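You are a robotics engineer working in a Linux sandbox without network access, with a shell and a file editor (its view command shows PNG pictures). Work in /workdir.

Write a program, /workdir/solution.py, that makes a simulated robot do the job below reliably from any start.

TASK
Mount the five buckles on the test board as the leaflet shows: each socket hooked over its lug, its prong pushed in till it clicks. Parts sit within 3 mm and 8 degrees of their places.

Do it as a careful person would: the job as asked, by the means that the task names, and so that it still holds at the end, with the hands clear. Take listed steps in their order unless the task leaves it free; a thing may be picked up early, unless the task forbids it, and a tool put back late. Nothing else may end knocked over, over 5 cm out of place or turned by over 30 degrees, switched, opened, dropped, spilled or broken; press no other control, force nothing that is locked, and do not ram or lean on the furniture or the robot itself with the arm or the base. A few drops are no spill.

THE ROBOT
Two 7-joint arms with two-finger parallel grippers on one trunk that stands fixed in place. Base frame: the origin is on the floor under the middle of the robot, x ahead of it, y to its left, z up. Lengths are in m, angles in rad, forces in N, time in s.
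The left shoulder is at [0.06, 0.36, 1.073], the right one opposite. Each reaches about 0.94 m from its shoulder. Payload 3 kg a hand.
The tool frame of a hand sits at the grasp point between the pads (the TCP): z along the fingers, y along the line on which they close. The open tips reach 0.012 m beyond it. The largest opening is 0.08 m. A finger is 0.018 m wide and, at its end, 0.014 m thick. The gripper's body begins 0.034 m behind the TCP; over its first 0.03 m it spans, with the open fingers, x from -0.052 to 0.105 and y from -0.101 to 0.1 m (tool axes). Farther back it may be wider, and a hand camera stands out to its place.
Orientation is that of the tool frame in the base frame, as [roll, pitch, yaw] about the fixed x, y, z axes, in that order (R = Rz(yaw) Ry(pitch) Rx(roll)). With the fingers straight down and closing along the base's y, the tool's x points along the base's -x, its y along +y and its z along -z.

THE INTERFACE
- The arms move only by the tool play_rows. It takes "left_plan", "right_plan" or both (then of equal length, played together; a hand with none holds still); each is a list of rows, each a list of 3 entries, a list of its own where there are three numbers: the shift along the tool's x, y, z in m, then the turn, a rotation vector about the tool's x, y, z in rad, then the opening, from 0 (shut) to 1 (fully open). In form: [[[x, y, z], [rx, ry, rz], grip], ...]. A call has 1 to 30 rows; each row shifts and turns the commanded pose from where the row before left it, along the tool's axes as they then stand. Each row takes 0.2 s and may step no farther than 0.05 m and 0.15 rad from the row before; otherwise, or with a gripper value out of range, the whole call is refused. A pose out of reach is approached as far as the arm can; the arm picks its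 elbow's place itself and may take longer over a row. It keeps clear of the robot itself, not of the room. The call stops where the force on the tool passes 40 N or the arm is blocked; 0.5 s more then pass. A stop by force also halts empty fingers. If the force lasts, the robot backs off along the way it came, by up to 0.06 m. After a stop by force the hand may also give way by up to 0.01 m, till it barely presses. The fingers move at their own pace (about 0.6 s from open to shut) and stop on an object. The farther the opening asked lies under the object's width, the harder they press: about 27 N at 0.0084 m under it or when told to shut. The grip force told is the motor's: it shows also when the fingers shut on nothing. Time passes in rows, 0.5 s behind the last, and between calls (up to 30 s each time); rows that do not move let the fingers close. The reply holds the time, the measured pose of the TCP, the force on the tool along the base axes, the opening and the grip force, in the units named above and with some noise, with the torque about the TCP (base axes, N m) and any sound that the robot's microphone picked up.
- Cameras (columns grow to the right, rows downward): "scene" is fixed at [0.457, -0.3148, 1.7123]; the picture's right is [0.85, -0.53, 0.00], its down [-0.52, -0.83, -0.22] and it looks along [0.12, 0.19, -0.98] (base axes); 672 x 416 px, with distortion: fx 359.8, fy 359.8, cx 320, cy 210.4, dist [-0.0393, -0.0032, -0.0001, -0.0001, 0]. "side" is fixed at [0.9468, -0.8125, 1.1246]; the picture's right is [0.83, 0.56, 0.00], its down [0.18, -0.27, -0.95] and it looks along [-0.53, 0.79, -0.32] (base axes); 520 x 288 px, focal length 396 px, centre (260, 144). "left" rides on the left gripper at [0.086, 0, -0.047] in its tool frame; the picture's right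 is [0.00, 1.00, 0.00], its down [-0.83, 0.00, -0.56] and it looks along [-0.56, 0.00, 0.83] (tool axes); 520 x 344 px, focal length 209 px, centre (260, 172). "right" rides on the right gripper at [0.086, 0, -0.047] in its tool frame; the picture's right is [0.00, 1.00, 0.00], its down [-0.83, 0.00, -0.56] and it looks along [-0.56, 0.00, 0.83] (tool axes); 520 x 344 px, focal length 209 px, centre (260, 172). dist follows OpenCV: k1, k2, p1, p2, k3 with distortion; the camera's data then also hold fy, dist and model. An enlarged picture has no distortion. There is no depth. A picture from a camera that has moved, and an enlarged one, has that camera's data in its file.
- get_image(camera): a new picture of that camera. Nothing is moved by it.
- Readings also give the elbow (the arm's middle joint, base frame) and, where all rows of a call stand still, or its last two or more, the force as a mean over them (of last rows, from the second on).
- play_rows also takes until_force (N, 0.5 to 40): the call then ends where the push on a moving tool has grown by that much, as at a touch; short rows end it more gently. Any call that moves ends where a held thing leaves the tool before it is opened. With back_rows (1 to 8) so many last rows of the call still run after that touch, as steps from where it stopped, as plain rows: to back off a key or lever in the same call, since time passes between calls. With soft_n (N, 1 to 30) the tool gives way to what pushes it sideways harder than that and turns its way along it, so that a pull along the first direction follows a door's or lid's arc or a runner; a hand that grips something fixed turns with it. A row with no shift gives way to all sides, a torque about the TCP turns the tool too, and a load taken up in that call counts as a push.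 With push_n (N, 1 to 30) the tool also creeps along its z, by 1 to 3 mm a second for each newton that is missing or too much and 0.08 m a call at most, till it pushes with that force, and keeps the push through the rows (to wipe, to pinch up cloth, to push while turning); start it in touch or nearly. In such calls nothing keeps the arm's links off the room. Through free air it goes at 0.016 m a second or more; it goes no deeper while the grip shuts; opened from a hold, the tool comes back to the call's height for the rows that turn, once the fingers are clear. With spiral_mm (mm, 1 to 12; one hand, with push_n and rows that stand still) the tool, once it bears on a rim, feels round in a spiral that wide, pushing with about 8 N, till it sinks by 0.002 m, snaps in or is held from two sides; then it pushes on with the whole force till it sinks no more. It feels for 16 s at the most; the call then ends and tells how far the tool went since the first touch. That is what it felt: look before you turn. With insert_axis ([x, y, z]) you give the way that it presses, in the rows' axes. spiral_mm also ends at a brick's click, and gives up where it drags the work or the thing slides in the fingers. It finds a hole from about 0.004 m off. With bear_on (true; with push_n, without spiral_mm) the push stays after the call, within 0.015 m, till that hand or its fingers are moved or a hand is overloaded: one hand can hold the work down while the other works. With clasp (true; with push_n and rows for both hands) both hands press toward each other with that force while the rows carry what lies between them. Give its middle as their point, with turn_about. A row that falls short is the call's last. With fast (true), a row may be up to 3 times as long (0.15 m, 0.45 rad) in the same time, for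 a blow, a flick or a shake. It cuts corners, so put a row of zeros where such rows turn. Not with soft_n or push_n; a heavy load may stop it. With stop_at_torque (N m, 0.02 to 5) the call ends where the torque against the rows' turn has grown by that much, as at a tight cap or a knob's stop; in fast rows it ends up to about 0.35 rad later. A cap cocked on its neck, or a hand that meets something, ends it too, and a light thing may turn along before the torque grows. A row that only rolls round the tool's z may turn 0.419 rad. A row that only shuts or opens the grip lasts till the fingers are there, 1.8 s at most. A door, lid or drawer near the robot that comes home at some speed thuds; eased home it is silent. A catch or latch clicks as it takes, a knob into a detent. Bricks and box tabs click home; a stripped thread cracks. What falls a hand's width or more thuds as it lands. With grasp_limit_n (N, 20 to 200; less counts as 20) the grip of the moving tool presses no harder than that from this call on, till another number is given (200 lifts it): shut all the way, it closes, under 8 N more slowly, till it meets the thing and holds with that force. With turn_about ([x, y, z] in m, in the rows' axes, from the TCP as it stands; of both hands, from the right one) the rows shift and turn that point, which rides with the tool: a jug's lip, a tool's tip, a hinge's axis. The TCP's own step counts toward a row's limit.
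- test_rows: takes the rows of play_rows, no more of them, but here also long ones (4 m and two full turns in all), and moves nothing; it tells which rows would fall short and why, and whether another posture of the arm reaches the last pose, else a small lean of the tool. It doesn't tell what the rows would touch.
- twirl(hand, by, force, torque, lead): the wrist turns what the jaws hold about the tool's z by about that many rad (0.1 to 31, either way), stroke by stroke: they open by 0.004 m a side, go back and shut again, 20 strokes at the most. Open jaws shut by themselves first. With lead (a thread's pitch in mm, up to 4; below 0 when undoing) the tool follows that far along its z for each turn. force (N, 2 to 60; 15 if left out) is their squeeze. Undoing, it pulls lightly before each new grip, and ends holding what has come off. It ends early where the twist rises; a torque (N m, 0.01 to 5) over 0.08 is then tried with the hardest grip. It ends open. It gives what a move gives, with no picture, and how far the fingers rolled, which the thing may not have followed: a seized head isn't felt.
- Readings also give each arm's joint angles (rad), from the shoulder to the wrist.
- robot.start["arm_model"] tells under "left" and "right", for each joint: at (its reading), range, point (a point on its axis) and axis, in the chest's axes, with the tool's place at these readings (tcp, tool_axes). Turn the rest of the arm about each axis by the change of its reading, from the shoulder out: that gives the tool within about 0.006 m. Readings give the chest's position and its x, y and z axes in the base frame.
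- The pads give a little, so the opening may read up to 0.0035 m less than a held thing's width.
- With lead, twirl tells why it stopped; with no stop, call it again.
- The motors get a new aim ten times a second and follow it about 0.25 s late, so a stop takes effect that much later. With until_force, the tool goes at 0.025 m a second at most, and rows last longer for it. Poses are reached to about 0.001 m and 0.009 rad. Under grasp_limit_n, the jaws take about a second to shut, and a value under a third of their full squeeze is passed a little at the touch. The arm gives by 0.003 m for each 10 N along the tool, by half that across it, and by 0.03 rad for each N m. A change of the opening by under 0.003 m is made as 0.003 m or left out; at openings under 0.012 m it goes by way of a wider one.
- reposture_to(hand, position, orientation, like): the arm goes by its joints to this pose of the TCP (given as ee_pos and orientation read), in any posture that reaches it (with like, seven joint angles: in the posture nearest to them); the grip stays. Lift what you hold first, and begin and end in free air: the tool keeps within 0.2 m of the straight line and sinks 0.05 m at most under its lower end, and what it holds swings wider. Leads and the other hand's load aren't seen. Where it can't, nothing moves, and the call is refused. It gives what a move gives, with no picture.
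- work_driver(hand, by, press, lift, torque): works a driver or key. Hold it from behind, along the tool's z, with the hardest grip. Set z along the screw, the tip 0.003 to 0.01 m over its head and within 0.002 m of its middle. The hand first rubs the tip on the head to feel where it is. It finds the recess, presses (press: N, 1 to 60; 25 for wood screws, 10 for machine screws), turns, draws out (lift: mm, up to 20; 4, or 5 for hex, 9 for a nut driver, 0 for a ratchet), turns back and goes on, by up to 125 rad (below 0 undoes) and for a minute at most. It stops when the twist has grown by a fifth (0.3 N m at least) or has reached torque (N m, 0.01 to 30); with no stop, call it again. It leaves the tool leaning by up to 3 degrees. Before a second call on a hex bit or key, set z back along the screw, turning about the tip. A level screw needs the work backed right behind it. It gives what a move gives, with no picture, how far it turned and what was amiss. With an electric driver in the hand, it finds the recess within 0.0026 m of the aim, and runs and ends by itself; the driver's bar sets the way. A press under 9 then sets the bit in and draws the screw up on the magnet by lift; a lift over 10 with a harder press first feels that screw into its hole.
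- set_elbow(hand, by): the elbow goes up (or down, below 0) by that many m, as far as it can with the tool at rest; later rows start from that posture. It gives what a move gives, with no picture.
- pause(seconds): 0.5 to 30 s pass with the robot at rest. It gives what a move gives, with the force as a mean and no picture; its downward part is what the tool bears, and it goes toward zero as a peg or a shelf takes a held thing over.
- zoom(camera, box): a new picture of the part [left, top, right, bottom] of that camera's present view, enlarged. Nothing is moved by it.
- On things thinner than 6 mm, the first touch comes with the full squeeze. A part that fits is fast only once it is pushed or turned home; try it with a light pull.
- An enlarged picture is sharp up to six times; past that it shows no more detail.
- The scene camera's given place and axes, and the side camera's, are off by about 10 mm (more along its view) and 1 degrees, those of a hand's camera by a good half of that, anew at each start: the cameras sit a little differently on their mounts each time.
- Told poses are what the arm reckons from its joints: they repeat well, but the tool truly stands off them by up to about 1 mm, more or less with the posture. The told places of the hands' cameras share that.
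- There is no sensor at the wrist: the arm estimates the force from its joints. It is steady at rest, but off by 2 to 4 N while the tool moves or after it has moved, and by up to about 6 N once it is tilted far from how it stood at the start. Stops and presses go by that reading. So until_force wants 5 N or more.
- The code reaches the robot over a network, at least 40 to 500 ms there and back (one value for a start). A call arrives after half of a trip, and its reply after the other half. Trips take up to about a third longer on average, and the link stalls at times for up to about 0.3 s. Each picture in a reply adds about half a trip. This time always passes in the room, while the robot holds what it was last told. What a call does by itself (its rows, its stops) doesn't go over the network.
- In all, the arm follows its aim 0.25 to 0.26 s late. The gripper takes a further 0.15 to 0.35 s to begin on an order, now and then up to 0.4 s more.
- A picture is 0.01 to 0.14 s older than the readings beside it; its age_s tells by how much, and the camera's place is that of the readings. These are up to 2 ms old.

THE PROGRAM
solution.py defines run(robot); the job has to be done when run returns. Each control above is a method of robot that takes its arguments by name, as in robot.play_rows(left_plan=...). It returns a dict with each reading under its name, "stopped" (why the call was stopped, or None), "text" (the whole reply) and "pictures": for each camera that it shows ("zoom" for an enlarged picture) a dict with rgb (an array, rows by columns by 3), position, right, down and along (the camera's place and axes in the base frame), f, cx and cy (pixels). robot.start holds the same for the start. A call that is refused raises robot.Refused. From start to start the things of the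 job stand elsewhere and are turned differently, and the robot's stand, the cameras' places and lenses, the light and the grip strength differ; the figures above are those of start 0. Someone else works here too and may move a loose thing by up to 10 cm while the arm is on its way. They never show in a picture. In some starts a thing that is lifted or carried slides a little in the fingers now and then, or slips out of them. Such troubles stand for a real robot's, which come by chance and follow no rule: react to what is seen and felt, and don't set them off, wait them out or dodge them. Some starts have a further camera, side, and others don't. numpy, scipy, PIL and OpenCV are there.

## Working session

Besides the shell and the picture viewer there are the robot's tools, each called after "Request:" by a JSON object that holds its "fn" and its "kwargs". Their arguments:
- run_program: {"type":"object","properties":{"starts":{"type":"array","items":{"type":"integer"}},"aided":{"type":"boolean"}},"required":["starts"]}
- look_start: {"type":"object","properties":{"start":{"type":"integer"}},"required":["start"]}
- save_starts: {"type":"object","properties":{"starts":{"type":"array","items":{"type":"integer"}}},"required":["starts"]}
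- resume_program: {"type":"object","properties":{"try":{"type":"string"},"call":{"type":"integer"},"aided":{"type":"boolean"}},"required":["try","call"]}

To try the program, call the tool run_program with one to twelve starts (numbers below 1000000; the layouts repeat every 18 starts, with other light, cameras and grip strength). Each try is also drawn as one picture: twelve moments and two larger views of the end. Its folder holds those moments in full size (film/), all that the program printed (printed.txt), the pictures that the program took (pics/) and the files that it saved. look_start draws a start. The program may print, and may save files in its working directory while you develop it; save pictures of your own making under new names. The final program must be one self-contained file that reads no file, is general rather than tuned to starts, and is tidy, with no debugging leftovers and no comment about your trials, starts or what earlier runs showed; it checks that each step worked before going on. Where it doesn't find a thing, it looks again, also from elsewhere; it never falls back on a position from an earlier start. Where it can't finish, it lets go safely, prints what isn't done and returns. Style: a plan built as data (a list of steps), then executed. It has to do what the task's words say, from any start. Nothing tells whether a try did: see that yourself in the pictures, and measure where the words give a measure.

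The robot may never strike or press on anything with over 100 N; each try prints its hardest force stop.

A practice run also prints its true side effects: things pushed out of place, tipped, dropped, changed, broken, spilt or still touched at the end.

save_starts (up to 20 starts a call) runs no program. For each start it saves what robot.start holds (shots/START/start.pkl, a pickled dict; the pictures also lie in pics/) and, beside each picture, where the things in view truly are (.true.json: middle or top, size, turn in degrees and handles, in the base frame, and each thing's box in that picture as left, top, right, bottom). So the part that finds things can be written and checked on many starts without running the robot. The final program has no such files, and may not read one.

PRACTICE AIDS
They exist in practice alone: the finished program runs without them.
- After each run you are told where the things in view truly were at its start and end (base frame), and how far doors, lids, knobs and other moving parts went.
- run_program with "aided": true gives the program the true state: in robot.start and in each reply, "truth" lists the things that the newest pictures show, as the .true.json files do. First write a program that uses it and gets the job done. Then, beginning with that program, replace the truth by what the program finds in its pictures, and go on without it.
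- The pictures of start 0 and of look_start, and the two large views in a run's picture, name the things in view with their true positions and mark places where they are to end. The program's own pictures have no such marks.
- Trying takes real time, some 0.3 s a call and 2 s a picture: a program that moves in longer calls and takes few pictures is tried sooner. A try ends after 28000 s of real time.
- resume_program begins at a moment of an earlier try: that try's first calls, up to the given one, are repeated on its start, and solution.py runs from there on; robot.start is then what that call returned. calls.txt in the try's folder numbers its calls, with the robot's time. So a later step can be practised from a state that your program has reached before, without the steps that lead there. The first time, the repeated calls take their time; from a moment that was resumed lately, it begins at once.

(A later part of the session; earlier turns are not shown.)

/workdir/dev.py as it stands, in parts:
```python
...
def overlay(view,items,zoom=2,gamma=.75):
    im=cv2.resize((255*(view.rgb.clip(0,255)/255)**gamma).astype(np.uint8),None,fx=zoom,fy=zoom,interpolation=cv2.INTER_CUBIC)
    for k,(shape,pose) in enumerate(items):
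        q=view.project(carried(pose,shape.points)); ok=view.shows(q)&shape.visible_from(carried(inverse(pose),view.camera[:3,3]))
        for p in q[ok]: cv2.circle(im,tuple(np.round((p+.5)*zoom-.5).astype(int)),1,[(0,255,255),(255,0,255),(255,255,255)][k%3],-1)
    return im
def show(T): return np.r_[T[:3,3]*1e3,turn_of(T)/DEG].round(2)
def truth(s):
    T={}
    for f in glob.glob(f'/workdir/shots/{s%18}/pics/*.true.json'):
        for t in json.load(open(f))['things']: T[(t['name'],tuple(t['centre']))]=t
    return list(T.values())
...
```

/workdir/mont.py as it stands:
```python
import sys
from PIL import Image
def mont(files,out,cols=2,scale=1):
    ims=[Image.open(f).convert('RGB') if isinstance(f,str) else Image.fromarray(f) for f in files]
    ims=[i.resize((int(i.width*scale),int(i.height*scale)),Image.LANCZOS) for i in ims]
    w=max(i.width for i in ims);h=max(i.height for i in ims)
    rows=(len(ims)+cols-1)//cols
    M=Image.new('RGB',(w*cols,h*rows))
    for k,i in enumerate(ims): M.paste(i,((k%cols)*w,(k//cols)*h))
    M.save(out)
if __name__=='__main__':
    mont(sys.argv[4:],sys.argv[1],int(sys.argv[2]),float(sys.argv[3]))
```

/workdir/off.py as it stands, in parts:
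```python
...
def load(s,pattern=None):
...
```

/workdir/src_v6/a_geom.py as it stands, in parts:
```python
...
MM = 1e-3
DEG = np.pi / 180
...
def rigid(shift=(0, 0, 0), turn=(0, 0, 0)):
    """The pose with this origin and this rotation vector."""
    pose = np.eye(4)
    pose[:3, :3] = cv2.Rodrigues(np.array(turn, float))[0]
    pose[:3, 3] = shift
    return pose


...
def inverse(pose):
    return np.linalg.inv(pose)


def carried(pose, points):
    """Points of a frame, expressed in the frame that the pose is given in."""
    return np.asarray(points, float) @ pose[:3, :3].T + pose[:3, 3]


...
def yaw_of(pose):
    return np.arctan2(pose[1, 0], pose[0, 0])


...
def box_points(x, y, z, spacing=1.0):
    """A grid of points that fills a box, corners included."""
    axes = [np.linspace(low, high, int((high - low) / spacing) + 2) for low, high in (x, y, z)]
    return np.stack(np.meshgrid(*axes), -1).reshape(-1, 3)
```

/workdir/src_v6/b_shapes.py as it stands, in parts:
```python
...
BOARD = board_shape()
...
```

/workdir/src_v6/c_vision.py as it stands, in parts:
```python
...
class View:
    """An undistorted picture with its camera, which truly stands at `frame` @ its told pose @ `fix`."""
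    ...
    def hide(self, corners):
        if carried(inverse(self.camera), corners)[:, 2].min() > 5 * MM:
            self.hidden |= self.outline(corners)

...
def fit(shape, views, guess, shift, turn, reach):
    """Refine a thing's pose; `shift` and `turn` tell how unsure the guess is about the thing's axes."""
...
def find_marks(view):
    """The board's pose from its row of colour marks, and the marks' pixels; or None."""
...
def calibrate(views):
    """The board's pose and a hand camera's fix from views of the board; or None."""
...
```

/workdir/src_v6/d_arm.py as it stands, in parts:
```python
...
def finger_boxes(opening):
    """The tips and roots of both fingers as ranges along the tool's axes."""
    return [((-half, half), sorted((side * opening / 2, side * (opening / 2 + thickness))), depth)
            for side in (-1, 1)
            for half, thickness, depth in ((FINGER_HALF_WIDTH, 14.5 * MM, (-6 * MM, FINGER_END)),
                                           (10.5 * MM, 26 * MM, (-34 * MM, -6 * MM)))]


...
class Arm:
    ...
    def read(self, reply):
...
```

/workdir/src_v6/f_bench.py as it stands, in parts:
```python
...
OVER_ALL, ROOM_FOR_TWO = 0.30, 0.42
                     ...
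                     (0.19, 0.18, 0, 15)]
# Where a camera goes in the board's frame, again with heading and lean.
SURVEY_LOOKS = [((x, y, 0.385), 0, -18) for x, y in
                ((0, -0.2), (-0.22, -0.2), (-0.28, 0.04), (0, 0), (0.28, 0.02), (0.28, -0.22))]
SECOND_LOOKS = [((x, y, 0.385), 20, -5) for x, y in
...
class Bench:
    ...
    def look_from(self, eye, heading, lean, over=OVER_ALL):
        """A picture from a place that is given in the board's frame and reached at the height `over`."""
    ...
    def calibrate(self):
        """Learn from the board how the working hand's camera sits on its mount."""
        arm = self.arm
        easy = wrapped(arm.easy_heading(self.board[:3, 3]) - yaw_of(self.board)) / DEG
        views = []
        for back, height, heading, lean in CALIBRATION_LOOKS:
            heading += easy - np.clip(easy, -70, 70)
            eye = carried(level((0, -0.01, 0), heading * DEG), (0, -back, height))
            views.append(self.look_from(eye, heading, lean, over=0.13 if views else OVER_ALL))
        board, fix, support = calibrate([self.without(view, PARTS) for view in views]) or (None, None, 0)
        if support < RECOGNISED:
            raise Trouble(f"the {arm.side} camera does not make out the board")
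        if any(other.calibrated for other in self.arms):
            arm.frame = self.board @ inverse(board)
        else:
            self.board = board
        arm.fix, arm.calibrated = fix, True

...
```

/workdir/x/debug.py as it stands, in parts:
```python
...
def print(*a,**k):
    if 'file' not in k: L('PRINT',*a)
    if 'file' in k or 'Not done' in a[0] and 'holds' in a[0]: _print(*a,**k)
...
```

```bash
cd /workdir && cat src/c_vision.py | sed -n 1,301p
```

```text
# ---------------------------------------------------------------------------
# Pictures
# ---------------------------------------------------------------------------

# `support` is the share of a thing's edges that were found; `extent` counts edges that coincide only once.
Fit = namedtuple("Fit", "pose support extent")

SPOT_HEIGHT = 6 * MM
ON_EDGE = [rigid(turn=np.multiply(turn, DEG)) for turn in ((0, 90, 0), (90, 0, 0), (-90, 0, 0))]


class View:
    """An undistorted picture with its camera, which truly stands at `frame` @ its told pose @ `fix`."""

    def __init__(self, picture, fix=np.eye(4), frame=np.eye(4)):
        self.rgb = np.asarray(picture["rgb"], np.float32)
        self.size = np.array(self.rgb.shape[1::-1])
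        self.focal = picture["f"]
        self.centre = np.array([picture["cx"], picture["cy"]]) - 0.5
        axes = np.column_stack([picture["right"], picture["down"], picture["along"]])
        self.told = frame @ rigid(picture["position"], Rotation.from_matrix(axes).as_rotvec())
        self.camera = self.told @ fix
        self.hidden = np.zeros(self.rgb.shape[:2], np.uint8)

    def project(self, points, camera=None):
        seen = carried(inverse(self.camera if camera is None else camera), points)
        return self.centre + self.focal * seen[..., :2] / np.maximum(seen[..., 2:], 1e-3)

    def on_plane(self, pixels, height):
        """Where the rays through these pixels meet the level plane at this height."""
        flat = (np.atleast_2d(pixels) - self.centre) / self.focal
        rays = np.column_stack([flat, np.ones(len(flat))]) @ self.camera[:3, :3].T
        eye = self.camera[:3, 3]
        return eye + rays * ((height - eye[2]) / np.minimum(rays[:, 2:], -1e-3))

    def scale_at(self, point):
        """Pixels to the metre near a point."""
        return self.focal / np.linalg.norm(point - self.camera[:3, 3])

    def outline(self, corners):
        """A mask of the part of the picture that a thing with these corners covers."""
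        hull = cv2.convexHull(np.round(self.project(corners).clip(-1e4, 1e4)).astype(np.int32))
        return cv2.fillConvexPoly(np.zeros_like(self.hidden), hull, 1)

    def hide(self, corners):
        if carried(inverse(self.camera), corners)[:, 2].min() > 5 * MM:
            self.hidden |= self.outline(corners)

    def shows(self, pixels, border=3):
        inside = ((pixels > border) & (pixels < self.size - 1 - border)).all(-1)
        cells = np.round(pixels.clip(0, self.size - 1)).astype(int)
        return inside & (self.hidden[cells[..., 1], cells[..., 0]] == 0)


def sample(image, pixels, border=cv2.BORDER_REPLICATE):
    pixels = pixels.astype(np.float32)
    return cv2.remap(image, pixels[..., 0], pixels[..., 1], cv2.INTER_LINEAR, borderMode=border)


def shares(pixels, size):
    """Weights with which points that fall on the same spot of a picture count as one."""
    _, spot, counts = np.unique(np.floor(pixels / size) @ [1, 1e5], return_inverse=True, return_counts=True)
    return 1 / counts[spot]


def find_edges(view, pixels, normals, reach):
    """Offset and strength of the best colour edge within `reach` pixels along each normal."""
    step = max(0.4, reach / 20)
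    blur = max(0.9, reach / 8)
    offsets = np.arange(-np.ceil((reach + 2 * blur) / step), np.ceil((reach + 2 * blur) / step) + 1) * step
    lines = pixels[:, None] + offsets[:, None] * normals[:, None]
    along = normals[:, None, ::-1] * [1, -1]
    profiles = sum(sample(view.rgb, lines + k * along) for k in range(-2, 3)) / 5
    slopes = np.linalg.norm(gaussian_filter1d(profiles, blur / step, axis=1, order=1, mode="nearest"), axis=-1)
    before, here, after = slopes[:, :-2], slopes[:, 1:-1], slopes[:, 2:]
    offsets = offsets[1:-1]
    peaks = (here > before) & (here >= after) & (abs(offsets) <= reach)
    best = np.arange(len(pixels)), np.argmax(peaks * np.sqrt(here) * np.exp(-(offsets / reach) ** 2), axis=1)
    bend = np.minimum(before[best] - 2 * here[best] + after[best], -1e-6)
    nudge = (0.5 * (before[best] - after[best]) / bend).clip(-0.5, 0.5)
    return offsets[best[1]] + nudge * step, peaks[best] * here[best] * 2.5 * blur / step


def match_edges(view, shape, pose, camera, reach):
    """Pair the visible edge points of a shape with edges in the picture."""
    points = carried(pose, shape.points)
    pixels = view.project(points, camera)
    chosen = np.flatnonzero(view.shows(pixels) & shape.visible_from(carried(inverse(pose), camera[:3, 3])))
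    if not len(chosen):
        return shape.points[chosen], pixels[chosen], pixels[chosen], np.zeros(0)
    pixels = pixels[chosen]
    ahead = view.project(points[chosen] + 0.1 * MM * shape.tangents[chosen] @ pose[:3, :3].T, camera) - pixels
    normals = ahead[:, ::-1] * [1, -1] / np.linalg.norm(ahead, axis=1, keepdims=True).clip(1e-9)
    offsets, strengths = find_edges(view, pixels, normals, reach)
    weights = ((strengths - 4) / 16).clip(0, 1)
    return shape.points[chosen], pixels + offsets[:, None] * normals, normals, weights


def align(shape, views, place, spread, reach):
    """Find the numbers that lay a shape's edges on those in the pictures.

    `place` turns the numbers into the shape's pose and one camera pose for each view,
    `spread` tells how far each number is likely to be from zero, and `reach` how far off
    an edge may be at first. Also gives the support and the extent of the fit.
    """
    spread = np.array(spread, float)
    numbers = np.zeros(len(spread))
    pose, _ = place(numbers)
    scales = [view.scale_at(carried(pose, shape.middle)) for view in views]
    widest = max(scales) * reach
    for shrink in [0.7 ** k for k in range(30) if widest * 0.7 ** k > 2] + [0, 0]:
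        pose, cameras = place(numbers)
        reaches = [max(2.0, scale * reach * shrink) for scale in scales]
        matches = [match_edges(view, shape, pose, camera, width)
                   for view, camera, width in zip(views, cameras, reaches)]
        weights = np.concatenate([match[3] for match in matches])

        def misses(trial):
            pose, cameras = place(trial)
            return np.concatenate([
                ((view.project(carried(pose, points), camera) - pixels) * normals).sum(1) / width
                for view, camera, width, (points, pixels, normals, _) in zip(views, cameras, reaches, matches)])

        miss = misses(numbers)
        slopes = np.array([(misses(numbers + 0.01 * step) - miss) / 0.01 for step in np.diag(spread)]).T
        change = np.zeros(len(spread))
        for softness in (0.7, 0.4, 0.3):
            weighted = slopes.T * weights / (1 + ((miss + slopes @ change) / softness) ** 2)
            change = -np.linalg.solve(weighted @ slopes + np.eye(len(spread)), weighted @ miss + numbers / spread)
        numbers = numbers + change * spread
    found = np.sqrt(weights) * (abs(misses(numbers)) < 0.6)
    once = np.concatenate([shares(match[1], 0.4 * MM * scale) for match, scale in zip(matches, scales)])
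    return numbers, found.sum() / max(len(found), 40), found @ once / max(len(found), 40)


def fit(shape, views, guess, shift, turn, reach):
    """Refine a thing's pose; `shift` and `turn` tell how unsure the guess is about the thing's axes."""
    pivot = rigid(shape.middle)

    def place(numbers):
        return guess @ pivot @ rigid(numbers[:3], numbers[3:]) @ inverse(pivot), [view.camera for view in views]

    numbers, support, extent = align(shape, views, place, np.maximum([*shift, *turn], 1e-6), reach)
    return Fit(place(numbers)[0], support, extent)


def spaced(reach, step):
    """Values from -reach to reach, about a step apart, zero among them."""
    return np.linspace(-reach, reach, 1 + 2 * int(np.ceil(reach / step)))


def best_match(shape, view, guess, pivot, axis, shift, turn, step):
    """The pose at which a shape best meets a picture's edges, of those that a turn about one
    of its axes through `pivot` and a slide across that axis give."""
    stride = step * view.scale_at(carried(guess, shape.middle))
    smooth = cv2.GaussianBlur(view.rgb, (0, 0), max(0.8, 0.43 * stride))
    across, down = (cv2.Sobel(smooth, -1, *order) for order in ((1, 0), (0, 1)))
    tensor = np.dstack([(across ** 2 - down ** 2).sum(-1), 2 * (across * down).sum(-1)])
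    size = np.linalg.norm(tensor, axis=-1, keepdims=True)
    grain = tensor / (size + 3 * np.median(size) + 1e-6) * (view.hidden == 0)[..., None]
    seen = np.flatnonzero(shape.visible_from(carried(inverse(guess), view.camera[:3, 3])))
    seen = seen[::1 + len(seen) // 250]
    slides = np.array(list(itertools.product(spaced(shift, step), repeat=2)))
    slides = np.insert(slides, axis, 0, axis=1) @ guess[:3, :3].T
    best, most = guess, -np.inf
    for angle in spaced(turn, step / (16 * MM)):
        pose = guess @ rigid(pivot, angle * np.eye(3)[axis]) @ rigid(-pivot)
        points = carried(pose, shape.points[seen])
        ahead = view.project(points + 0.1 * MM * shape.tangents[seen] @ pose[:3, :3].T) - view.project(points)
        angles = 2 * np.arctan2(ahead[:, 0], -ahead[:, 1])
        found = sample(grain, view.project(points + slides[:, None]), cv2.BORDER_CONSTANT)
        agreement = found[..., 0] * np.cos(angles) + found[..., 1] * np.sin(angles)
        scores = agreement @ shares(view.project(points), stride)
        if scores.max() > most:
            best, most = rigid(slides[scores.argmax()]) @ pose, scores.max()
    return best


def fit_lying(shape, view, guess, shift, turn):
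    """The pose of a thing that rests on level ground within `shift` and `turn` of a guess."""
    rough = best_match(shape, view, guess, shape.middle, upright_axis(guess), shift, turn, 0.7 * MM)
    up = np.eye(3)[upright_axis(guess)]
    return fit(shape, [view], rough, (1 - up) * 2 * MM, up * 3 * DEG, 1.2 * MM)


def fit_anyhow(shape, view, spot, rest=np.eye(4)):
    """The pose of a thing that is seen at a spot on the ground, tipped as by `rest` and turned any way."""
    tipped = rest @ rigid(-shape.middle)
    height = carried(tipped, shape.corners)[:, 2].max()
    middle = view.on_plane(view.project(spot + [0, 0, SPOT_HEIGHT]), spot[2] + height)[0]
    fits = []
    for quarter in range(4):
        guess = level(middle, quarter * 90 * DEG) @ tipped
        rough = best_match(shape, view, guess, shape.middle, upright_axis(guess), 12 * MM, 45 * DEG, 1.6 * MM)
        fits.append(fit_lying(shape, view, rough, 2 * MM, 4 * DEG))
    return max(fits, key=lambda found: found.support)


def fit_held(shape, view, tool, held):
    """The pose of a thing between the pads, where it may have slid and tipped since it was seen as `held`."""
    guess = tool @ held
    closing = np.argmax(abs(held[1, :3]))
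    pivot = np.array([*inverse(held)[:2, 3], shape.middle[2]])
    rough = best_match(shape, view, guess, pivot, closing, 9 * MM, 25 * DEG, 1.0 * MM)
    across = np.eye(3)[closing]
    stayed, slid = (fit(shape, [view], start, (2 - across) * MM, (1 + 3 * across) * DEG, 1.5 * MM)
                    for start in (guess, rough))
    return slid if slid.extent > stayed.extent + 0.03 else stayed


def chroma(rgb):
    """Redness and blueness as log ratios to green, and the log brightness."""
    logs = np.log(rgb + 8)
    return logs[..., 0] - logs[..., 1], logs[..., 2] - logs[..., 1], logs.mean(-1)


def colour_score(rgb, colour):
    """Above zero where a picture has one of the bright colours."""
    red, blue, _ = chroma(rgb)
    if colour == "red":
        return np.minimum(red - 0.42, blue + 0.25)
    if colour == "yellow":
        return np.minimum(-blue - 0.68, 0.4 - red)
    if colour == "green":
        return np.minimum(-red - 0.24, -blue)
    return np.minimum(blue - 0.33, 0.02 - red)


def has_colour(view, part, pose):
    """Whether a picture shows a part's own colour where its back would be in this pose."""
    half = part.size[0] / 2 - 3 * MM
    back = box_points((-half, half), (part.back - 9 * MM, part.back + 9 * MM), part.size[[2, 2]], 2 * MM)
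    pixels = view.project(carried(pose, back))
    pixels = pixels[view.shows(pixels)]
    if len(pixels) < len(back) / 4:
        return False
    rgb = np.median(sample(view.rgb, pixels[None])[0], axis=0)
    return part.colour == next((colour for colour in BRIGHT if colour_score(rgb, colour) > 0), "black")


def find_marks(view):
    """The board's pose from its row of colour marks, and the marks' pixels; or None."""
    smooth = cv2.GaussianBlur(view.rgb, (0, 0), 0.7)
    eye = view.camera[:3, 3]
    blobs = {}
    for colour in BRIGHT:
        _, _, stats, centres = cv2.connectedComponentsWithStats((colour_score(smooth, colour) > 0).astype(np.uint8))
        keep = 1 + np.flatnonzero(stats[1:, cv2.CC_STAT_AREA] >= 8)
        if not len(keep):
            return None
        spots, right, down = (view.on_plane(centres[keep] + step, eye[2] - 1) - eye
                              for step in ((0, 0), (1, 0), (0, 1)))
        areas = stats[keep, cv2.CC_STAT_AREA] * abs(np.cross(right - spots, down - spots)[:, 2])
        blobs[colour] = spots, areas, centres[keep]
    best, least = None, 1.0
    span = (LUG_X["blue"] - LUG_X["red"]) * MM
    for first, last in itertools.product(blobs["red"][0], blobs["blue"][0]):
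        drop = span / max(np.linalg.norm(last - first), 1e-6)
        if not 0.55 < eye[2] - drop < 0.95:
            continue
        cost, pixels = 0.0, []
        for colour in BRIGHT:
            spots, areas, centres = blobs[colour]
            due = first + (last - first) * (LUG_X[colour] - LUG_X["red"]) * MM / span
            area = (STRAP[colour] + 7) * (MARK_Y[1] - MARK_Y[0]) * MM ** 2
            costs = np.hypot(np.linalg.norm(spots - due, axis=1) * drop / (6 * MM),
                             np.log(areas.clip(1e-12) * drop ** 2 / area) / 0.8)
            cost = max(cost, costs.min())
            pixels.append(centres[costs.argmin()])
        if cost < least:
            at_red = level(eye + first * drop, np.arctan2(*(last - first)[1::-1]))
            best, least = (at_red @ shifted(-LUG_X["red"] * MM, -np.mean(MARK_Y) * MM), np.array(pixels)), cost
    return best


def calibrate(views):
    """The board's pose and a hand camera's fix from views of the board; or None."""
    sightings = [(view, marks) for view in views if (marks := find_marks(view))]
    if len(sightings) < 3:
        return None
    marks = MM * np.array([(LUG_X[colour], np.mean(MARK_Y), 0) for colour in BRIGHT])
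    spread = np.array([10 * MM] * 3 + [1 * DEG] * 3 + [30 * MM] * 3 + [5 * DEG])

    def unpack(numbers):
        return sightings[0][1][0] @ level(numbers[6:9], numbers[9]), rigid(numbers[:3], numbers[3:6])

    def misses(numbers):
        board, fix = unpack(numbers)
        return np.concatenate([(view.project(carried(board, marks), view.told @ fix) - pixels).ravel()
                               for view, (_, pixels) in sightings] + [0.5 * numbers / spread])

    rough = least_squares(misses, np.zeros(10), x_scale=spread, loss="soft_l1").x

    def place(numbers):
        board, fix = unpack(rough + numbers)
        return board, [view.told @ fix for view in views]

    numbers, support, _ = align(BOARD, views, place, spread, 6 * MM)
    return (*unpack(rough + numbers), support)
```

```bash
cd /workdir && cat > t29.py <<'EOF'
import glob,re,ast,json,numpy as np
def board(s):
    for f in glob.glob(f'shots/{s%18}/pics/*.true.json'):
        for t in json.load(open(f))['things']:
            if t['name']=='test board': return t
rows=[]
for f in sorted(glob.glob('runs/0[34]*/log.txt')):
    s=int(f.split('start')[1].split('/')[0]); txt=open(f).read()
    m=re.search(r'cal support ([\d.]+)\n.*cal (\w+) (\[.*?\]) fix (\[.*?\])',txt); t=board(s)
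    if not m or not t: continue
    p=ast.literal_eval(m[3]); rows.append((abs(p[5]-t['yaw']),f[5:-8],m[1],np.round(np.array(p[:3])-np.array(t['centre'])*1e3,1).tolist(),round(p[5]-t['yaw'],1),m[4]))
print(len(rows),'rms yaw',np.sqrt(np.mean([r[0]**2 for r in rows])).round(2))
for r in sorted(rows,reverse=True)[:12]: print(*r[1:])
EOF
python3 t29.py
```

```text
68 rms yaw 0.19
046_start5004 0.9 [-1.1, -1.6, -0.8] 0.8 [-5.9, -3.0, -3.3, 0.1, -0.3, 0.0]
043_start1023 0.96 [-1.3, 1.3, -1.3] -0.6 [0.9, -4.9, 7.5, -0.2, -0.4, -0.3]
043_start1025 0.94 [0.8, -0.7, -1.1] -0.3 [0.3, -1.1, -0.3, 0.0, 0.4, 0.3]
037_start35 0.93 [0.1, -0.5, -1.1] -0.3 [-2.9, -2.4, -14.4, 0.7, -0.1, 0.7]
046_start5011 0.94 [-0.3, 0.0, -0.3] -0.3 [3.1, 3.4, 0.2, -0.5, -0.1, 0.6]
044_start3011 0.96 [-0.6, 0.1, -1.3] -0.3 [4.1, -3.0, 0.6, 0.6, -0.2, 0.0]
044_start3010 0.94 [-0.8, -0.4, -1.1] -0.3 [1.6, -1.6, 4.2, 0.2, -0.4, 0.1]
044_start3008 0.93 [-1.1, 0.1, -1.6] 0.3 [-2.0, -2.6, 3.9, 0.3, 0.4, 0.2]
038_start33 0.95 [-1.2, 0.6, -0.4] 0.3 [-1.2, 1.6, 2.6, 0.0, -0.2, 0.4]
037_start21 0.97 [-0.2, -0.8, -0.7] -0.3 [2.3, -1.5, 2.4, 0.2, -0.2, 0.4]
031_start28 0.95 [-0.9, -0.4, -0.7] 0.3 [3.1, -2.4, 14.5, 0.5, 0.2, -0.6]
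043_start1018 0.95 [-0.3, -0.4, -0.4] -0.2 [6.1, -2.8, 1.0, 0.2, -0.8, -0.1]
```

```bash
cd /workdir && ls runs/046_start5004/pics | grep -v json | head -14 | tr '\n' ' '; cat runs/046_start5004/pics/010_right.json | head -c 700; cat > t30.py <<'EOF'
from dev import *
from PIL import Image
def pic(f):
    d=json.load(open(f[:-4]+'.json')); d['rgb']=np.array(Image.open(f).convert('RGB')); return d
def calviews(run):
    fs=[f for f in sorted(glob.glob(f'runs/{run}/pics/*.png')) if ('right' in f[-10:] or 'left' in f[-10:]) and '/000_' not in f][:5]
    V=[]
    for f in fs:
        v=View(pic(f)); mount=rigid((0.086,0,-0.047)); 
        A=np.column_stack([[0,1,0],[-.829,0,-.559],[-.559,0,.829]]); mount[:3,:3]=A
        tool=v.told@inverse(mount)
        for box in finger_boxes(.08): v.hide(carried(tool,box_points(*box)))
        V.append(v)
    return V
if __name__=='__main__':
    ims=[]
    for run in ('046_start5004','045_start5004','043_start1023','044_start3006'):
        V=calviews(run); b,fix,sup=calibrate(V); print(run,show(b),show(fix),sup)
        for v in V:
            v.camera=v.told@fix
            f=fit(BOARD,[v],b,[3*MM]*3,[1*DEG]*3,3*MM); g=fit(BOARD,[v],b,[3*MM,3*MM,0],[0,0,1*DEG],3*MM)
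            print('   ',show(inverse(b)@f.pose),'%.2f'%f.support,show(inverse(b)@g.pose)[[0,1,5]],'%.2f'%g.support)
            if run=='046_start5004': ims.append(overlay(v,[(BOARD,b)],1,.6))
    ims.append(ims[0]*0); cv2.imwrite('m.png',np.vstack([np.hstack(ims[:3]),np.hstack(ims[3:])])[...,::-1])
EOF
python3 t30.py
```

```text
000_left.png 000_right.png 000_scene.png 000_side.png 004_zoom.png 010_right.png 014_right.png 018_right.png 022_right.png 026_right.png 030_right.png 031_zoom.png 032_zoom.png 033_zoom.png {"position": [0.5009, -0.174, 1.0057], "right": [-0.7124, 0.7017, 0.0059], "down": [0.586, 0.5902, 0.5551], "along": [0.3861, 0.399, -0.8317], "f": 208.8, "cx": 260.0, "cy": 172.0, "age_s": 0.039}046_start5004 [578.93 -79.64 735.14   0.     0.   -44.21] [-5.85 -2.99 -3.26  0.05 -0.29  0.02] 0.9018974
    [ 0.33 -0.07 -0.17 -0.03 -0.18 -0.02] 0.93 [ 0.54 -0.11  0.02] 0.94
    [ 0.18 -0.07  0.25 -0.13  0.15 -0.07] 0.90 [ 0.04 -0.06 -0.1 ] 0.91
    [ 0.57  0.2   0.24  0.11  0.14 -0.12] 0.93 [ 0.37  0.26 -0.13] 0.93
    [-0.42 -0.01 -0.16 -0.2  -0.2   0.01] 0.92 [-0.23 -0.09  0.04] 0.93
    [-1.81  0.44 -0.49 -0.09 -0.29  0.18] 0.93 [-1.44  0.15  0.36] 0.92
045_start5004 [579.08 -79.57 735.35   0.     0.   -44.25] [-5.91 -2.15 -3.57  0.16 -0.3   0.09] 0.89830387
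    [ 0.26 -0.08  0.   -0.14 -0.21 -0.02] 0.92 [ 0.49 -0.07  0.04] 0.92
    [-0.07  0.07  0.24 -0.14  0.06 -0.1 ] 0.90 [-0.14  0.08 -0.11] 0.90
    [ 0.53  0.05  0.07 -0.13  0.13 -0.1 ] 0.93 [ 0.36  0.02 -0.12] 0.93
    [-0.16  0.06  0.15 -0.25 -0.13 -0.01] 0.92 [-0.05  0.03  0.02] 0.92
    [-1.77  0.12 -0.25 -0.25 -0.33  0.14] 0.93 [-1.4   0.09  0.33] 0.92
043_start1023 [578.68 -76.66 734.65   0.     0.   -45.55] [ 0.94 -4.9   7.49 -0.16 -0.38 -0.33] 0.96273434
    [-0.1   0.17 -0.03 -0.13  0.12 -0.02] 0.96 [-0.24  0.15 -0.06] 0.96
    [ 0.18 -0.2   0.2   0.29  0.12  0.08] 0.96 [ 0.05 -0.06  0.05] 0.96
    [-0.26 -0.02 -0.    0.02 -0.01  0.1 ] 0.98 [-0.25 -0.01  0.11] 0.98
    [ 0.07  0.05 -0.06 -0.21  0.05 -0.  ] 0.97 [ 0.01 -0.04 -0.02] 0.97
    [ 0.88 -0.37  0.26 -0.11  0.16 -0.04] 0.97 [ 0.69 -0.14 -0.13] 0.97
044_start3006 [580.13 -77.76 735.44   0.     0.   -44.92] [-1.86  4.3  -2.98 -0.32  0.13  0.02] 0.948595
    [-0.25 -0.02  0.19 -0.01 -0.05 -0.01] 0.95 [-0.2   0.05  0.01] 0.96
    [ 0.19 -0.01 -0.28  0.07  0.05 -0.04] 0.96 [ 0.15 -0.05 -0.05] 0.96
    [ 0.05  0.15 -0.13  0.09 -0.03  0.  ] 0.93 [0.11 0.14 0.  ] 0.93
    [-0.15 -0.09  0.02  0.04 -0.01 -0.02] 0.94 [-0.14 -0.07 -0.02] 0.94
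    [-0.15 -0.4   0.28  0.13 -0.15  0.06] 0.97 [ 0.04 -0.18  0.16] 0.97
```

View /workdir/m.png

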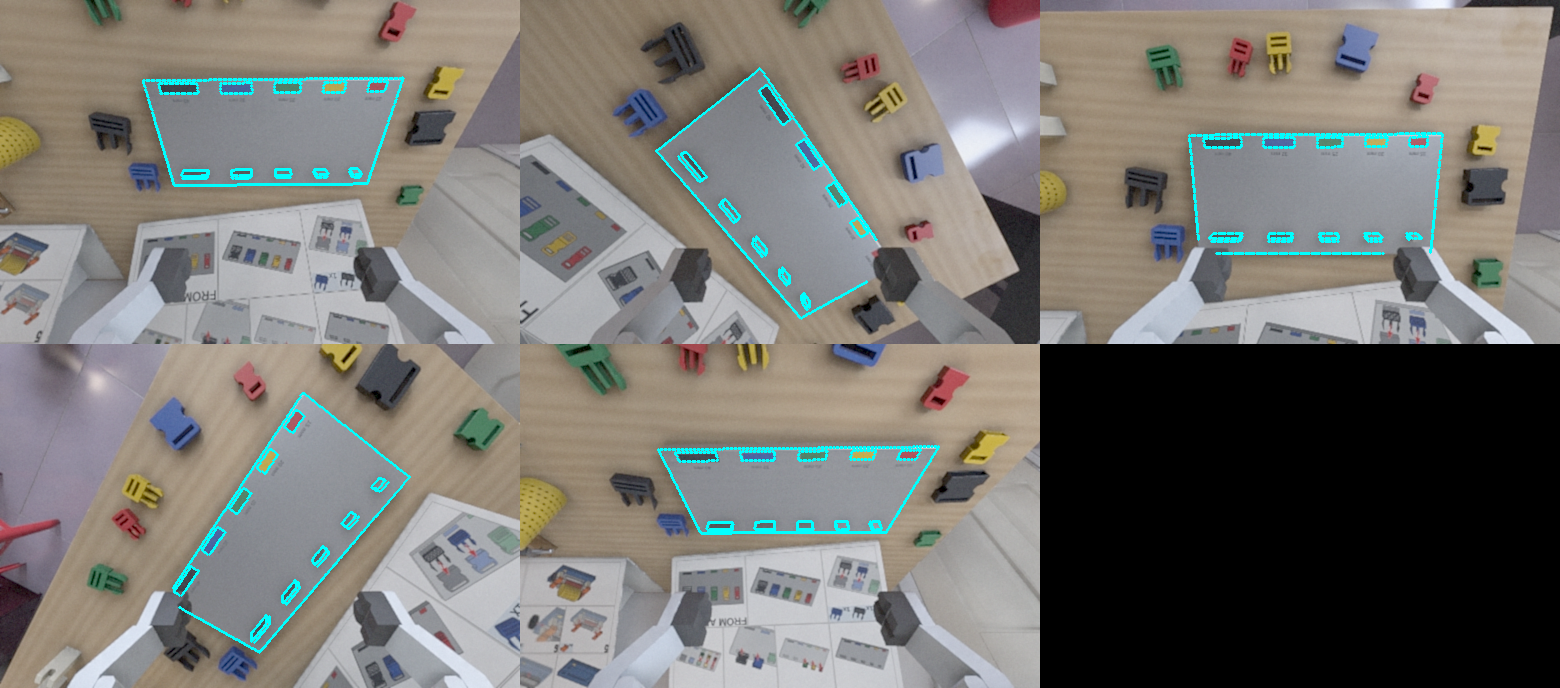

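```bash
cd /workdir && cat > t31.py <<'EOF'
from t30 import *
from multiprocessing import Pool
def allviews(run,n=11):
    fs=[f for f in sorted(glob.glob(f'runs/{run}/pics/*.png')) if ('right' in f[-10:] or 'left' in f[-10:]) and '/000_' not in f][:n]
    V=[]
    for f in fs:
        v=View(pic(f)); mount=rigid((0.086,0,-0.047)); mount[:3,:3]=np.column_stack([[0,1,0],[-.829,0,-.559],[-.559,0,.829]])
        for box in finger_boxes(.08): v.hide(carried(v.told@inverse(mount),box_points(*box)))
        V.append(v)
    return V
def tb(s):
    for t in truth(s):
        if t['name']=='test board': return t
def job(run):
    s=int(run.split('start')[1]); t=tb(s); V=allviews(run); out=[]
    if not t: return None
    for idx in ([0,1,2,3,4],range(11),[0,1,2,3,4,6,10]):
        b,fix,sup=calibrate([V[i] for i in idx]); out.append([*((b[:3,3]-t['centre'])*1e3),yaw_of(b)/DEG-t['yaw'],sup])
    return run,np.array(out)
if __name__=='__main__':
    runs=[p.split('/')[1] for p in sorted(glob.glob('runs/04[1345]*'))]
    with Pool(2) as p: R=list(filter(None,p.map(job,runs)))
    A=np.array([r[1] for r in R]); print(len(A),'\nmean\n',A.mean(0),'\nstd\n',A.std(0),'\nmaxabs yaw',abs(A[:,:,3]).max(0))
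    for run,o in sorted(R,key=lambda r:-abs(r[1][:,3]).max())[:6]: print(run,o[:,[0,1,3]].round(2).tolist())
EOF
time python3 t31.py
```

```text
37 
mean
 [[-0.486 -0.425 -0.823 -0.008  0.945]
 [-0.419 -0.217 -1.048  0.023  0.918]
 [-0.459 -0.379 -0.892  0.02   0.931]] 
std
 [[0.44  0.624 0.429 0.206 0.018]
 [0.552 1.214 0.996 0.176 0.089]
 [0.467 0.651 0.653 0.138 0.053]] 
maxabs yaw [0.752 1.036 0.773]
043_start1017 [[-0.31, -0.62, -0.13], [-0.5, 5.97, 1.04], [0.28, 0.81, 0.77]]
045_start5004 [[-0.92, -1.57, 0.75], [-0.83, -1.48, -0.08], [-1.01, -1.48, 0.11]]
043_start1023 [[-1.32, 1.34, -0.55], [-1.21, 1.3, 0.1], [-1.2, 1.23, 0.01]]
041_start1011 [[-0.61, -0.56, 0.3], [-0.63, -0.51, 0.04], [-0.63, -0.5, 0.06]]
044_start3010 [[-0.84, -0.42, -0.29], [-0.83, -0.43, -0.05], [-0.82, -0.44, -0.1]]
044_start3011 [[-0.58, 0.05, -0.29], [-0.56, -0.01, 0.03], [-0.54, -0.03, 0.01]]
real	0m42.974s
user	1m6.055s
sys	0m9.090s
```

```bash
cd /workdir && ls runs/043_start1017/pics | grep -v json | grep -v zoom | head -18 | tr '\n' ' '; cat > t32.py <<'EOF'
from t31 import *
V=allviews('043_start1017'); b,fix,sup=calibrate(V[:5]); ims=[]
for i,v in enumerate(V):
    v.camera=v.told@fix; m=find_marks(v); f=fit(BOARD,[v],b,[3*MM,3*MM,0],[0,0,1*DEG],4*MM)
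    print(i,carried(inverse(b),v.told[:3,3]),m and show(inverse(b)@m[0])[[0,1,2,5]],show(inverse(b)@f.pose)[[0,1,5]],'%.2f'%f.support)
    if i>=5: ims.append(overlay(v,[(BOARD,b)],1,.6))
cv2.imwrite('m.png',np.vstack([np.hstack(ims[:3]),np.hstack(ims[3:])])[...,::-1])
EOF
python3 t32.py
```

```text
000_left.png 000_right.png 000_scene.png 000_side.png 009_left.png 013_left.png 016_left.png 020_left.png 024_left.png 030_right.png 034_right.png 037_right.png 041_right.png 045_right.png 049_right.png 063_right.png 068_right.png 072_right.png 0 [-0.105 -0.077  0.25 ] [ 2.11  0.46 -3.42 -0.19] [ 0.24 -0.05 -0.02] 0.93
1 [-0.014 -0.101  0.229] [ 0.17  0.48  0.6  -0.01] [-0.18  0.11  0.03] 0.90
2 [-0.126 -0.06   0.239] None [ 0.09 -0.18 -0.01] 0.90
3 [-0.123  0.02   0.229] [ 0.    0.14  0.18 -0.  ] [ 0.06  0.11 -0.03] 0.94
4 [-0.165 -0.13   0.189] [-0.02  0.38 -0.34  0.03] [-0.24  0.03  0.03] 0.94
5 [ 0.001 -0.12   0.239] [ 4.18  9.64  2.72 -0.62] [ 1.97 -1.56 -0.35] 0.40
6 [ 0.081 -0.067  0.22 ] None [-2.13 -1.19 -0.43] 0.34
7 [-0.02  -0.136  0.23 ] [ 5.49  9.81 -1.43 -0.43] [-0.56 -2.69 -0.36] 0.40
8 [-0.084 -0.077  0.22 ] [10.56  1.46 -0.89 -0.54] [ 1.62  1.1  -0.44] 0.63
9 [-0.001 -0.2    0.179] [ 4.12  8.17  5.42 -0.8 ] [-1.1  -1.31 -0.36] 0.38
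10 [ 0.001 -0.2    0.385] [ 6.16 10.5  -0.44 -0.7 ] [-0.62 -1.47 -0.46] 0.42
```

```bash
cd /workdir && python3 - <<'EOF'
p='src/f_bench.py'; s=open(p).read()
s=s.replace('''# Where a camera goes in the board's frame, again with heading and lean.
''','''# Where a camera goes in the board's frame, again with heading and lean.
WIDE_LOOKS = [((x, -0.2, 0.385), 0, -18) for x in (0.22, -0.22)]
''')
s=s.replace('''        """Learn from the board how the working hand's camera sits on its mount."""
''','''        """Learn from the board how the working hand's camera sits on its mount; looks far apart give the heading."""
''')
s=s.replace('''over=0.13 if views else OVER_ALL))
''','''over=0.13 if views else OVER_ALL))
        views += [self.look_from(*look) for look in WIDE_LOOKS]
''')
open(p,'w').write(s)
EOF
diff src_v6/f_bench.py src/f_bench.py; awk 'length>120' src/*.py; python3 build.py x/debug.py
```

```text
13a14
> WIDE_LOOKS = [((x, -0.2, 0.385), 0, -18) for x in (0.22, -0.22)]
162c163
<         """Learn from the board how the working hand's camera sits on its mount."""
---
>         """Learn from the board how the working hand's camera sits on its mount; looks far apart give the heading."""
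169a171
>         views += [self.look_from(*look) for look in WIDE_LOOKS]
1801 lines
```

Request:
{"fn": "run_program", "kwargs": {"starts": [5004,1023,1017,1018,1025,2000]}}

```text
start 5004: the program ran to its end; ended at 861 s after 483 calls; force stops 0; side effects: none; picture: runs/047_start5004/film.png
truly, at the start (base frame, m): buckle socket middle [0.389, -0.078, 0.726], turned -62.0 degrees; buckle socket middle [0.376, 0.024, 0.726], turned -51.0 degrees; buckle socket middle [0.486, 0.178, 0.726], turned -42.0 degrees; buckle socket middle [0.417, -0.171, 0.726], turned -62.0 degrees; buckle socket middle [0.413, 0.073, 0.727], turned -42.0 degrees; buckle prong middle [0.524, -0.265, 0.726], turned -64.0 degrees; buckle prong middle [0.485, -0.233, 0.726], turned -42.0 degrees; buckle prong middle [0.596, -0.322, 0.726], turned -35.0 degrees; buckle prong middle [0.775, -0.172, 0.726], turned -49.0 degrees; buckle prong middle [0.737, -0.243, 0.727], turned -57.0 degrees; light switch rocker middle [0.766, 0.271, 1.193], turned to 7.0 degrees (shut -7.0, open 7.0); leaflet middle [0.778, 0.075, 0.853], turned -37.0 degrees; bearing block middle [0.711, -0.428, 0.743], turned -39.0 degrees; bearing block middle [0.757, -0.382, 0.743], turned -31.0 degrees; bearing block middle [0.753, -0.47, 0.743], turned -54.0 degrees; test board middle [0.58, -0.078, 0.736], turned -45.0 degrees
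truly, at the end (base frame, m): buckle socket middle [0.52, 0.044, 0.742], turned -45.0 degrees; buckle socket middle [0.556, 0.005, 0.742], turned -45.0 degrees; buckle socket middle [0.596, -0.036, 0.742], turned -44.0 degrees; buckle socket middle [0.639, -0.083, 0.742], turned -44.0 degrees; buckle socket middle [0.687, -0.135, 0.743], turned -45.0 degrees; buckle prong middle [0.507, 0.031, 0.742], turned -45.0 degrees; buckle prong middle [0.543, -0.008, 0.742], turned -45.0 degrees; buckle prong middle [0.583, -0.05, 0.742], turned -44.0 degrees; buckle prong middle [0.626, -0.097, 0.742], turned -44.0 degrees; buckle prong middle [0.674, -0.148, 0.743], turned -45.0 degrees; light switch rocker middle [0.766, 0.271, 1.193], turned to 7.0 degrees (shut -7.0, open 7.0); door middle [0.334, 0.758, 0.999], turned to 0.0 degrees (shut 0.0, open 100.0)
truly, parts that move: light switch rocker turns from -7 (shut) to 7 (open) degrees: 7 at the start, 7 to 7 on the way, 7 at the end; door turns from 0 (shut) to 100 (open) degrees: 0 at the start, 0 to 0 on the way, 0 at the end

start 1023: the program ran to its end; ended at 611 s after 365 calls; force stops 0; side effects: none; picture: runs/047_start1023/film.png
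truly, at the start (base frame, m): buckle socket middle [0.337, -0.036, 0.726], turned 1.0 degrees; buckle socket middle [0.423, -0.092, 0.726], turned -60.0 degrees; buckle socket middle [0.468, 0.111, 0.726], turned -54.0 degrees; buckle socket middle [0.447, -0.191, 0.726], turned -57.0 degrees; buckle socket middle [0.38, 0.057, 0.727], turned -42.0 degrees; buckle prong middle [0.59, -0.29, 0.726], turned -35.0 degrees; buckle prong middle [0.522, -0.235, 0.726], turned -18.0 degrees; buckle prong middle [0.658, -0.339, 0.726], turned -24.0 degrees; buckle prong middle [0.788, -0.166, 0.726], turned -45.0 degrees; buckle prong middle [0.724, -0.285, 0.727], turned -86.0 degrees; leaflet middle [0.799, 0.042, 0.853], turned -45.0 degrees; door lever middle [0.538, 0.554, 1.021], turned to -0.0 degrees (shut 0.0, open 40.0); test board middle [0.58, -0.078, 0.736], turned -45.0 degrees; bearing block middle [0.711, -0.428, 0.743], turned -39.0 degrees; bearing block middle [0.757, -0.382, 0.743], turned -31.0 degrees; bearing block middle [0.753, -0.47, 0.743], turned -54.0 degrees
truly, at the end (base frame, m): buckle socket middle [0.52, 0.044, 0.742], turned -45.0 degrees; buckle socket middle [0.556, 0.006, 0.742], turned -45.0 degrees; buckle socket middle [0.595, -0.036, 0.742], turned -45.0 degrees; buckle socket middle [0.638, -0.082, 0.742], turned -45.0 degrees; buckle socket middle [0.687, -0.134, 0.743], turned -45.0 degrees; buckle prong middle [0.507, 0.031, 0.742], turned -45.0 degrees; buckle prong middle [0.543, -0.008, 0.742], turned -45.0 degrees; buckle prong middle [0.582, -0.049, 0.742], turned -45.0 degrees; buckle prong middle [0.625, -0.095, 0.742], turned -45.0 degrees; buckle prong middle [0.674, -0.148, 0.743], turned -45.0 degrees; door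 lever middle [0.538, 0.554, 1.021], turned to -0.0 degrees (shut 0.0, open 40.0); door middle [0.334, 0.758, 0.999], turned to 0.0 degrees (shut 0.0, open 100.0)
truly, parts that move: door lever turns from 0 (shut) to 40 (open) degrees: -0 at the start, -0 to -0 on the way, -0 at the end; door turns from 0 (shut) to 100 (open) degrees: 0 at the start, 0 to 0 on the way, 0 at the end

start 1017: the program ran to its end; ended at 718 s after 403 calls; force stops 0; side effects: none; picture: runs/047_start1017/film.png
truly, at the start (base frame, m): buckle socket middle [0.441, 0.011, 0.726], turned -30.0 degrees; buckle socket middle [0.506, -0.01, 0.726], turned -55.0 degrees; buckle socket middle [0.669, 0.243, 0.726], turned -66.0 degrees; buckle socket middle [0.552, -0.091, 0.726], turned -49.0 degrees; buckle socket middle [0.529, 0.139, 0.727], turned -36.0 degrees; buckle prong middle [0.68, -0.15, 0.726], turned -32.0 degrees; buckle prong middle [0.623, -0.12, 0.726], turned -48.0 degrees; buckle prong middle [0.751, -0.233, 0.726], turned -61.0 degrees; buckle prong middle [0.902, -0.107, 0.726], turned -48.0 degrees; buckle prong middle [0.909, -0.195, 0.727], turned -47.0 degrees; door lever middle [0.679, 0.625, 1.021], turned to -0.0 degrees (shut 0.0, open 40.0)
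truly, at the end (base frame, m): buckle socket middle [0.662, 0.115, 0.742], turned -45.0 degrees; buckle socket middle [0.698, 0.076, 0.742], turned -45.0 degrees; buckle socket middle [0.737, 0.034, 0.742], turned -45.0 degrees; buckle socket middle [0.78, -0.012, 0.742], turned -45.0 degrees; buckle socket middle [0.829, -0.064, 0.743], turned -45.0 degrees; buckle prong middle [0.648, 0.101, 0.742], turned -45.0 degrees; buckle prong middle [0.685, 0.063, 0.742], turned -45.0 degrees; buckle prong middle [0.724, 0.021, 0.742], turned -45.0 degrees; buckle prong middle [0.767, -0.025, 0.742], turned -45.0 degrees; buckle prong middle [0.815, -0.077, 0.743], turned -45.0 degrees
truly, parts that move: door lever turns from 0 (shut) to 40 (open) degrees: -0 at the start, -0 to -0 on the way, -0 at the end

start 1018: the program ran to its end; ended at 571 s after 359 calls; force stops 0; side effects: none; picture: runs/047_start1018/film.png
truly, at the start (base frame, m): buckle socket middle [0.397, 0.097, 0.726], turned -35.0 degrees; buckle socket middle [0.416, -0.036, 0.726], turned -44.0 degrees; buckle socket middle [0.591, 0.264, 0.726], turned -5.0 degrees; buckle socket middle [0.499, -0.091, 0.726], turned -33.0 degrees; buckle socket middle [0.478, 0.127, 0.727], turned -43.0 degrees; buckle prong middle [0.631, -0.198, 0.726], turned -54.0 degrees; buckle prong middle [0.553, -0.162, 0.726], turned -24.0 degrees; buckle prong middle [0.669, -0.254, 0.726], turned -29.0 degrees; buckle prong middle [0.883, -0.121, 0.726], turned -38.0 degrees; buckle prong middle [0.811, -0.21, 0.727], turned -54.0 degrees; door lever middle [0.609, 0.625, 1.021], turned to -0.0 degrees (shut 0.0, open 40.0); light switch rocker middle [0.837, 0.342, 1.193], turned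 to 7.0 degrees (shut -7.0, open 7.0); test board middle [0.651, -0.007, 0.736], turned -45.0 degrees; bearing block middle [0.781, -0.357, 0.743], turned -39.0 degrees; leaflet middle [0.868, 0.151, 0.853], turned -42.0 degrees; bearing block middle [0.827, -0.311, 0.743], turned -31.0 degrees
truly, at the end (base frame, m): buckle socket middle [0.591, 0.115, 0.742], turned -45.0 degrees; buckle socket middle [0.627, 0.076, 0.742], turned -45.0 degrees; buckle socket middle [0.666, 0.035, 0.742], turned -45.0 degrees; buckle socket middle [0.709, -0.011, 0.742], turned -45.0 degrees; buckle socket middle [0.758, -0.064, 0.743], turned -45.0 degrees; buckle prong middle [0.577, 0.102, 0.742], turned -45.0 degrees; buckle prong middle [0.614, 0.063, 0.742], turned -45.0 degrees; buckle prong middle [0.653, 0.022, 0.742], turned -45.0 degrees; buckle prong middle [0.696, -0.025, 0.742], turned -45.0 degrees; buckle prong middle [0.745, -0.077, 0.743], turned -45.0 degrees; door lever middle [0.609, 0.625, 1.021], turned to -0.0 degrees (shut 0.0, open 40.0)
truly, parts that move: door lever turns from 0 (shut) to 40 (open) degrees: -0 at the start, -0 to -0 on the way, -0 at the end; light switch rocker turns from -7 (shut) to 7 (open) degrees: 7 at the start, 7 to 7 on the way, 7 at the end

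start 1025: the program ran to its end; ended at 1278 s after 884 calls; force stops 0; side effects: none; picture: runs/047_start1025/film.png
truly, at the start (base frame, m): buckle socket middle [0.276, 0.139, 0.726], turned 23.0 degrees; buckle socket middle [0.369, 0.166, 0.726], turned 8.0 degrees; buckle socket middle [0.294, 0.347, 0.726], turned -6.0 degrees; buckle socket middle [0.474, 0.14, 0.726], turned 20.0 degrees; buckle socket middle [0.303, 0.282, 0.727], turned -1.0 degrees; buckle prong middle [0.722, 0.171, 0.726], turned -1.0 degrees; buckle prong middle [0.577, 0.142, 0.726], turned 14.0 degrees; buckle prong middle [0.773, 0.159, 0.726], turned -3.0 degrees; buckle prong middle [0.784, 0.372, 0.726], turned -15.0 degrees; buckle prong middle [0.757, 0.258, 0.727], turned -17.0 degrees; light switch rocker middle [0.4, 0.684, 1.193], turned to 7.0 degrees (shut -7.0, open 7.0); leaflet middle [0.561, 0.563, 0.853], turned 3.0 degrees; bearing block middle [0.855, 0.15, 0.743], turned 6.0 degrees; test board middle [0.515, 0.305, 0.736], turned 0.0 degrees; bearing block middle [0.855, 0.215, 0.743], turned 14.0 degrees; bearing block middle [0.915, 0.15, 0.743], turned -9.0 degrees
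truly, at the end (base frame, m): buckle socket middle [0.396, 0.332, 0.742], turned 7.0 degrees; buckle socket middle [0.442, 0.356, 0.742], turned -2.0 degrees; buckle socket middle [0.499, 0.352, 0.742], turned -2.0 degrees; buckle socket middle [0.563, 0.348, 0.742], turned -2.0 degrees; buckle socket middle [0.634, 0.342, 0.743], turned -3.0 degrees; buckle prong middle [0.389, 0.302, 0.742], turned -2.0 degrees; buckle prong middle [0.441, 0.338, 0.742], turned -2.0 degrees; buckle prong middle [0.499, 0.334, 0.742], turned -2.0 degrees; buckle prong middle [0.562, 0.329, 0.742], turned -2.0 degrees; buckle prong middle [0.633, 0.323, 0.743], turned -3.0 degrees; light switch rocker middle [0.4, 0.684, 1.193], turned to 7.0 degrees (shut -7.0, open 7.0); leaflet middle [0.561, 0.563, 0.853], turned 3.0 degrees; test board middle [0.516, 0.312, 0.736], turned -3.0 degrees
truly, parts that move: light switch rocker turns from -7 (shut) to 7 (open) degrees: 7 at the start, 7 to 7 on the way, 7 at the end; door lever turns from 0 (shut) to 40 (open) degrees: -0 at the start, -0 to -0 on the way, -0 at the end

start 2000: the program ran to its end; ended at 692 s after 367 calls; force stops 0; side effects: none; picture: runs/047_start2000/film.png
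truly, at the start (base frame, m): buckle socket middle [0.284, -0.096, 0.726], turned -30.0 degrees; buckle socket middle [0.36, -0.178, 0.726], turned -62.0 degrees; buckle socket middle [0.477, 0.065, 0.726], turned -25.0 degrees; buckle socket middle [0.433, -0.243, 0.726], turned -75.0 degrees; buckle socket middle [0.423, -0.01, 0.727], turned -31.0 degrees; buckle prong middle [0.546, -0.364, 0.726], turned -54.0 degrees; buckle prong middle [0.525, -0.278, 0.726], turned -52.0 degrees; buckle prong middle [0.626, -0.396, 0.726], turned -6.0 degrees; buckle prong middle [0.812, -0.279, 0.726], turned -23.0 degrees; buckle prong middle [0.743, -0.331, 0.727], turned -61.0 degrees; leaflet middle [0.753, 0.045, 0.853], turned -49.0 degrees; test board middle [0.58, -0.148, 0.736], turned -45.0 degrees; bearing block middle [0.711, -0.499, 0.743], turned -39.0 degrees
truly, at the end (base frame, m): buckle socket middle [0.52, -0.026, 0.742], turned -46.0 degrees; buckle socket middle [0.556, -0.065, 0.742], turned -45.0 degrees; buckle socket middle [0.596, -0.107, 0.742], turned -45.0 degrees; buckle socket middle [0.639, -0.153, 0.742], turned -45.0 degrees; buckle socket middle [0.687, -0.205, 0.743], turned -45.0 degrees; buckle prong middle [0.506, -0.039, 0.742], turned -46.0 degrees; buckle prong middle [0.543, -0.078, 0.742], turned -45.0 degrees; buckle prong middle [0.582, -0.12, 0.742], turned -45.0 degrees; buckle prong middle [0.625, -0.166, 0.742], turned -45.0 degrees; buckle prong middle [0.674, -0.218, 0.743], turned -45.0 degrees; door middle [0.334, 0.687, 0.999], turned to 0.0 degrees (shut 0.0, open 100.0)
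truly, parts that move: door turns from 0 (shut) to 100 (open) degrees: 0 at the start, 0 to 0 on the way, 0 at the end
```

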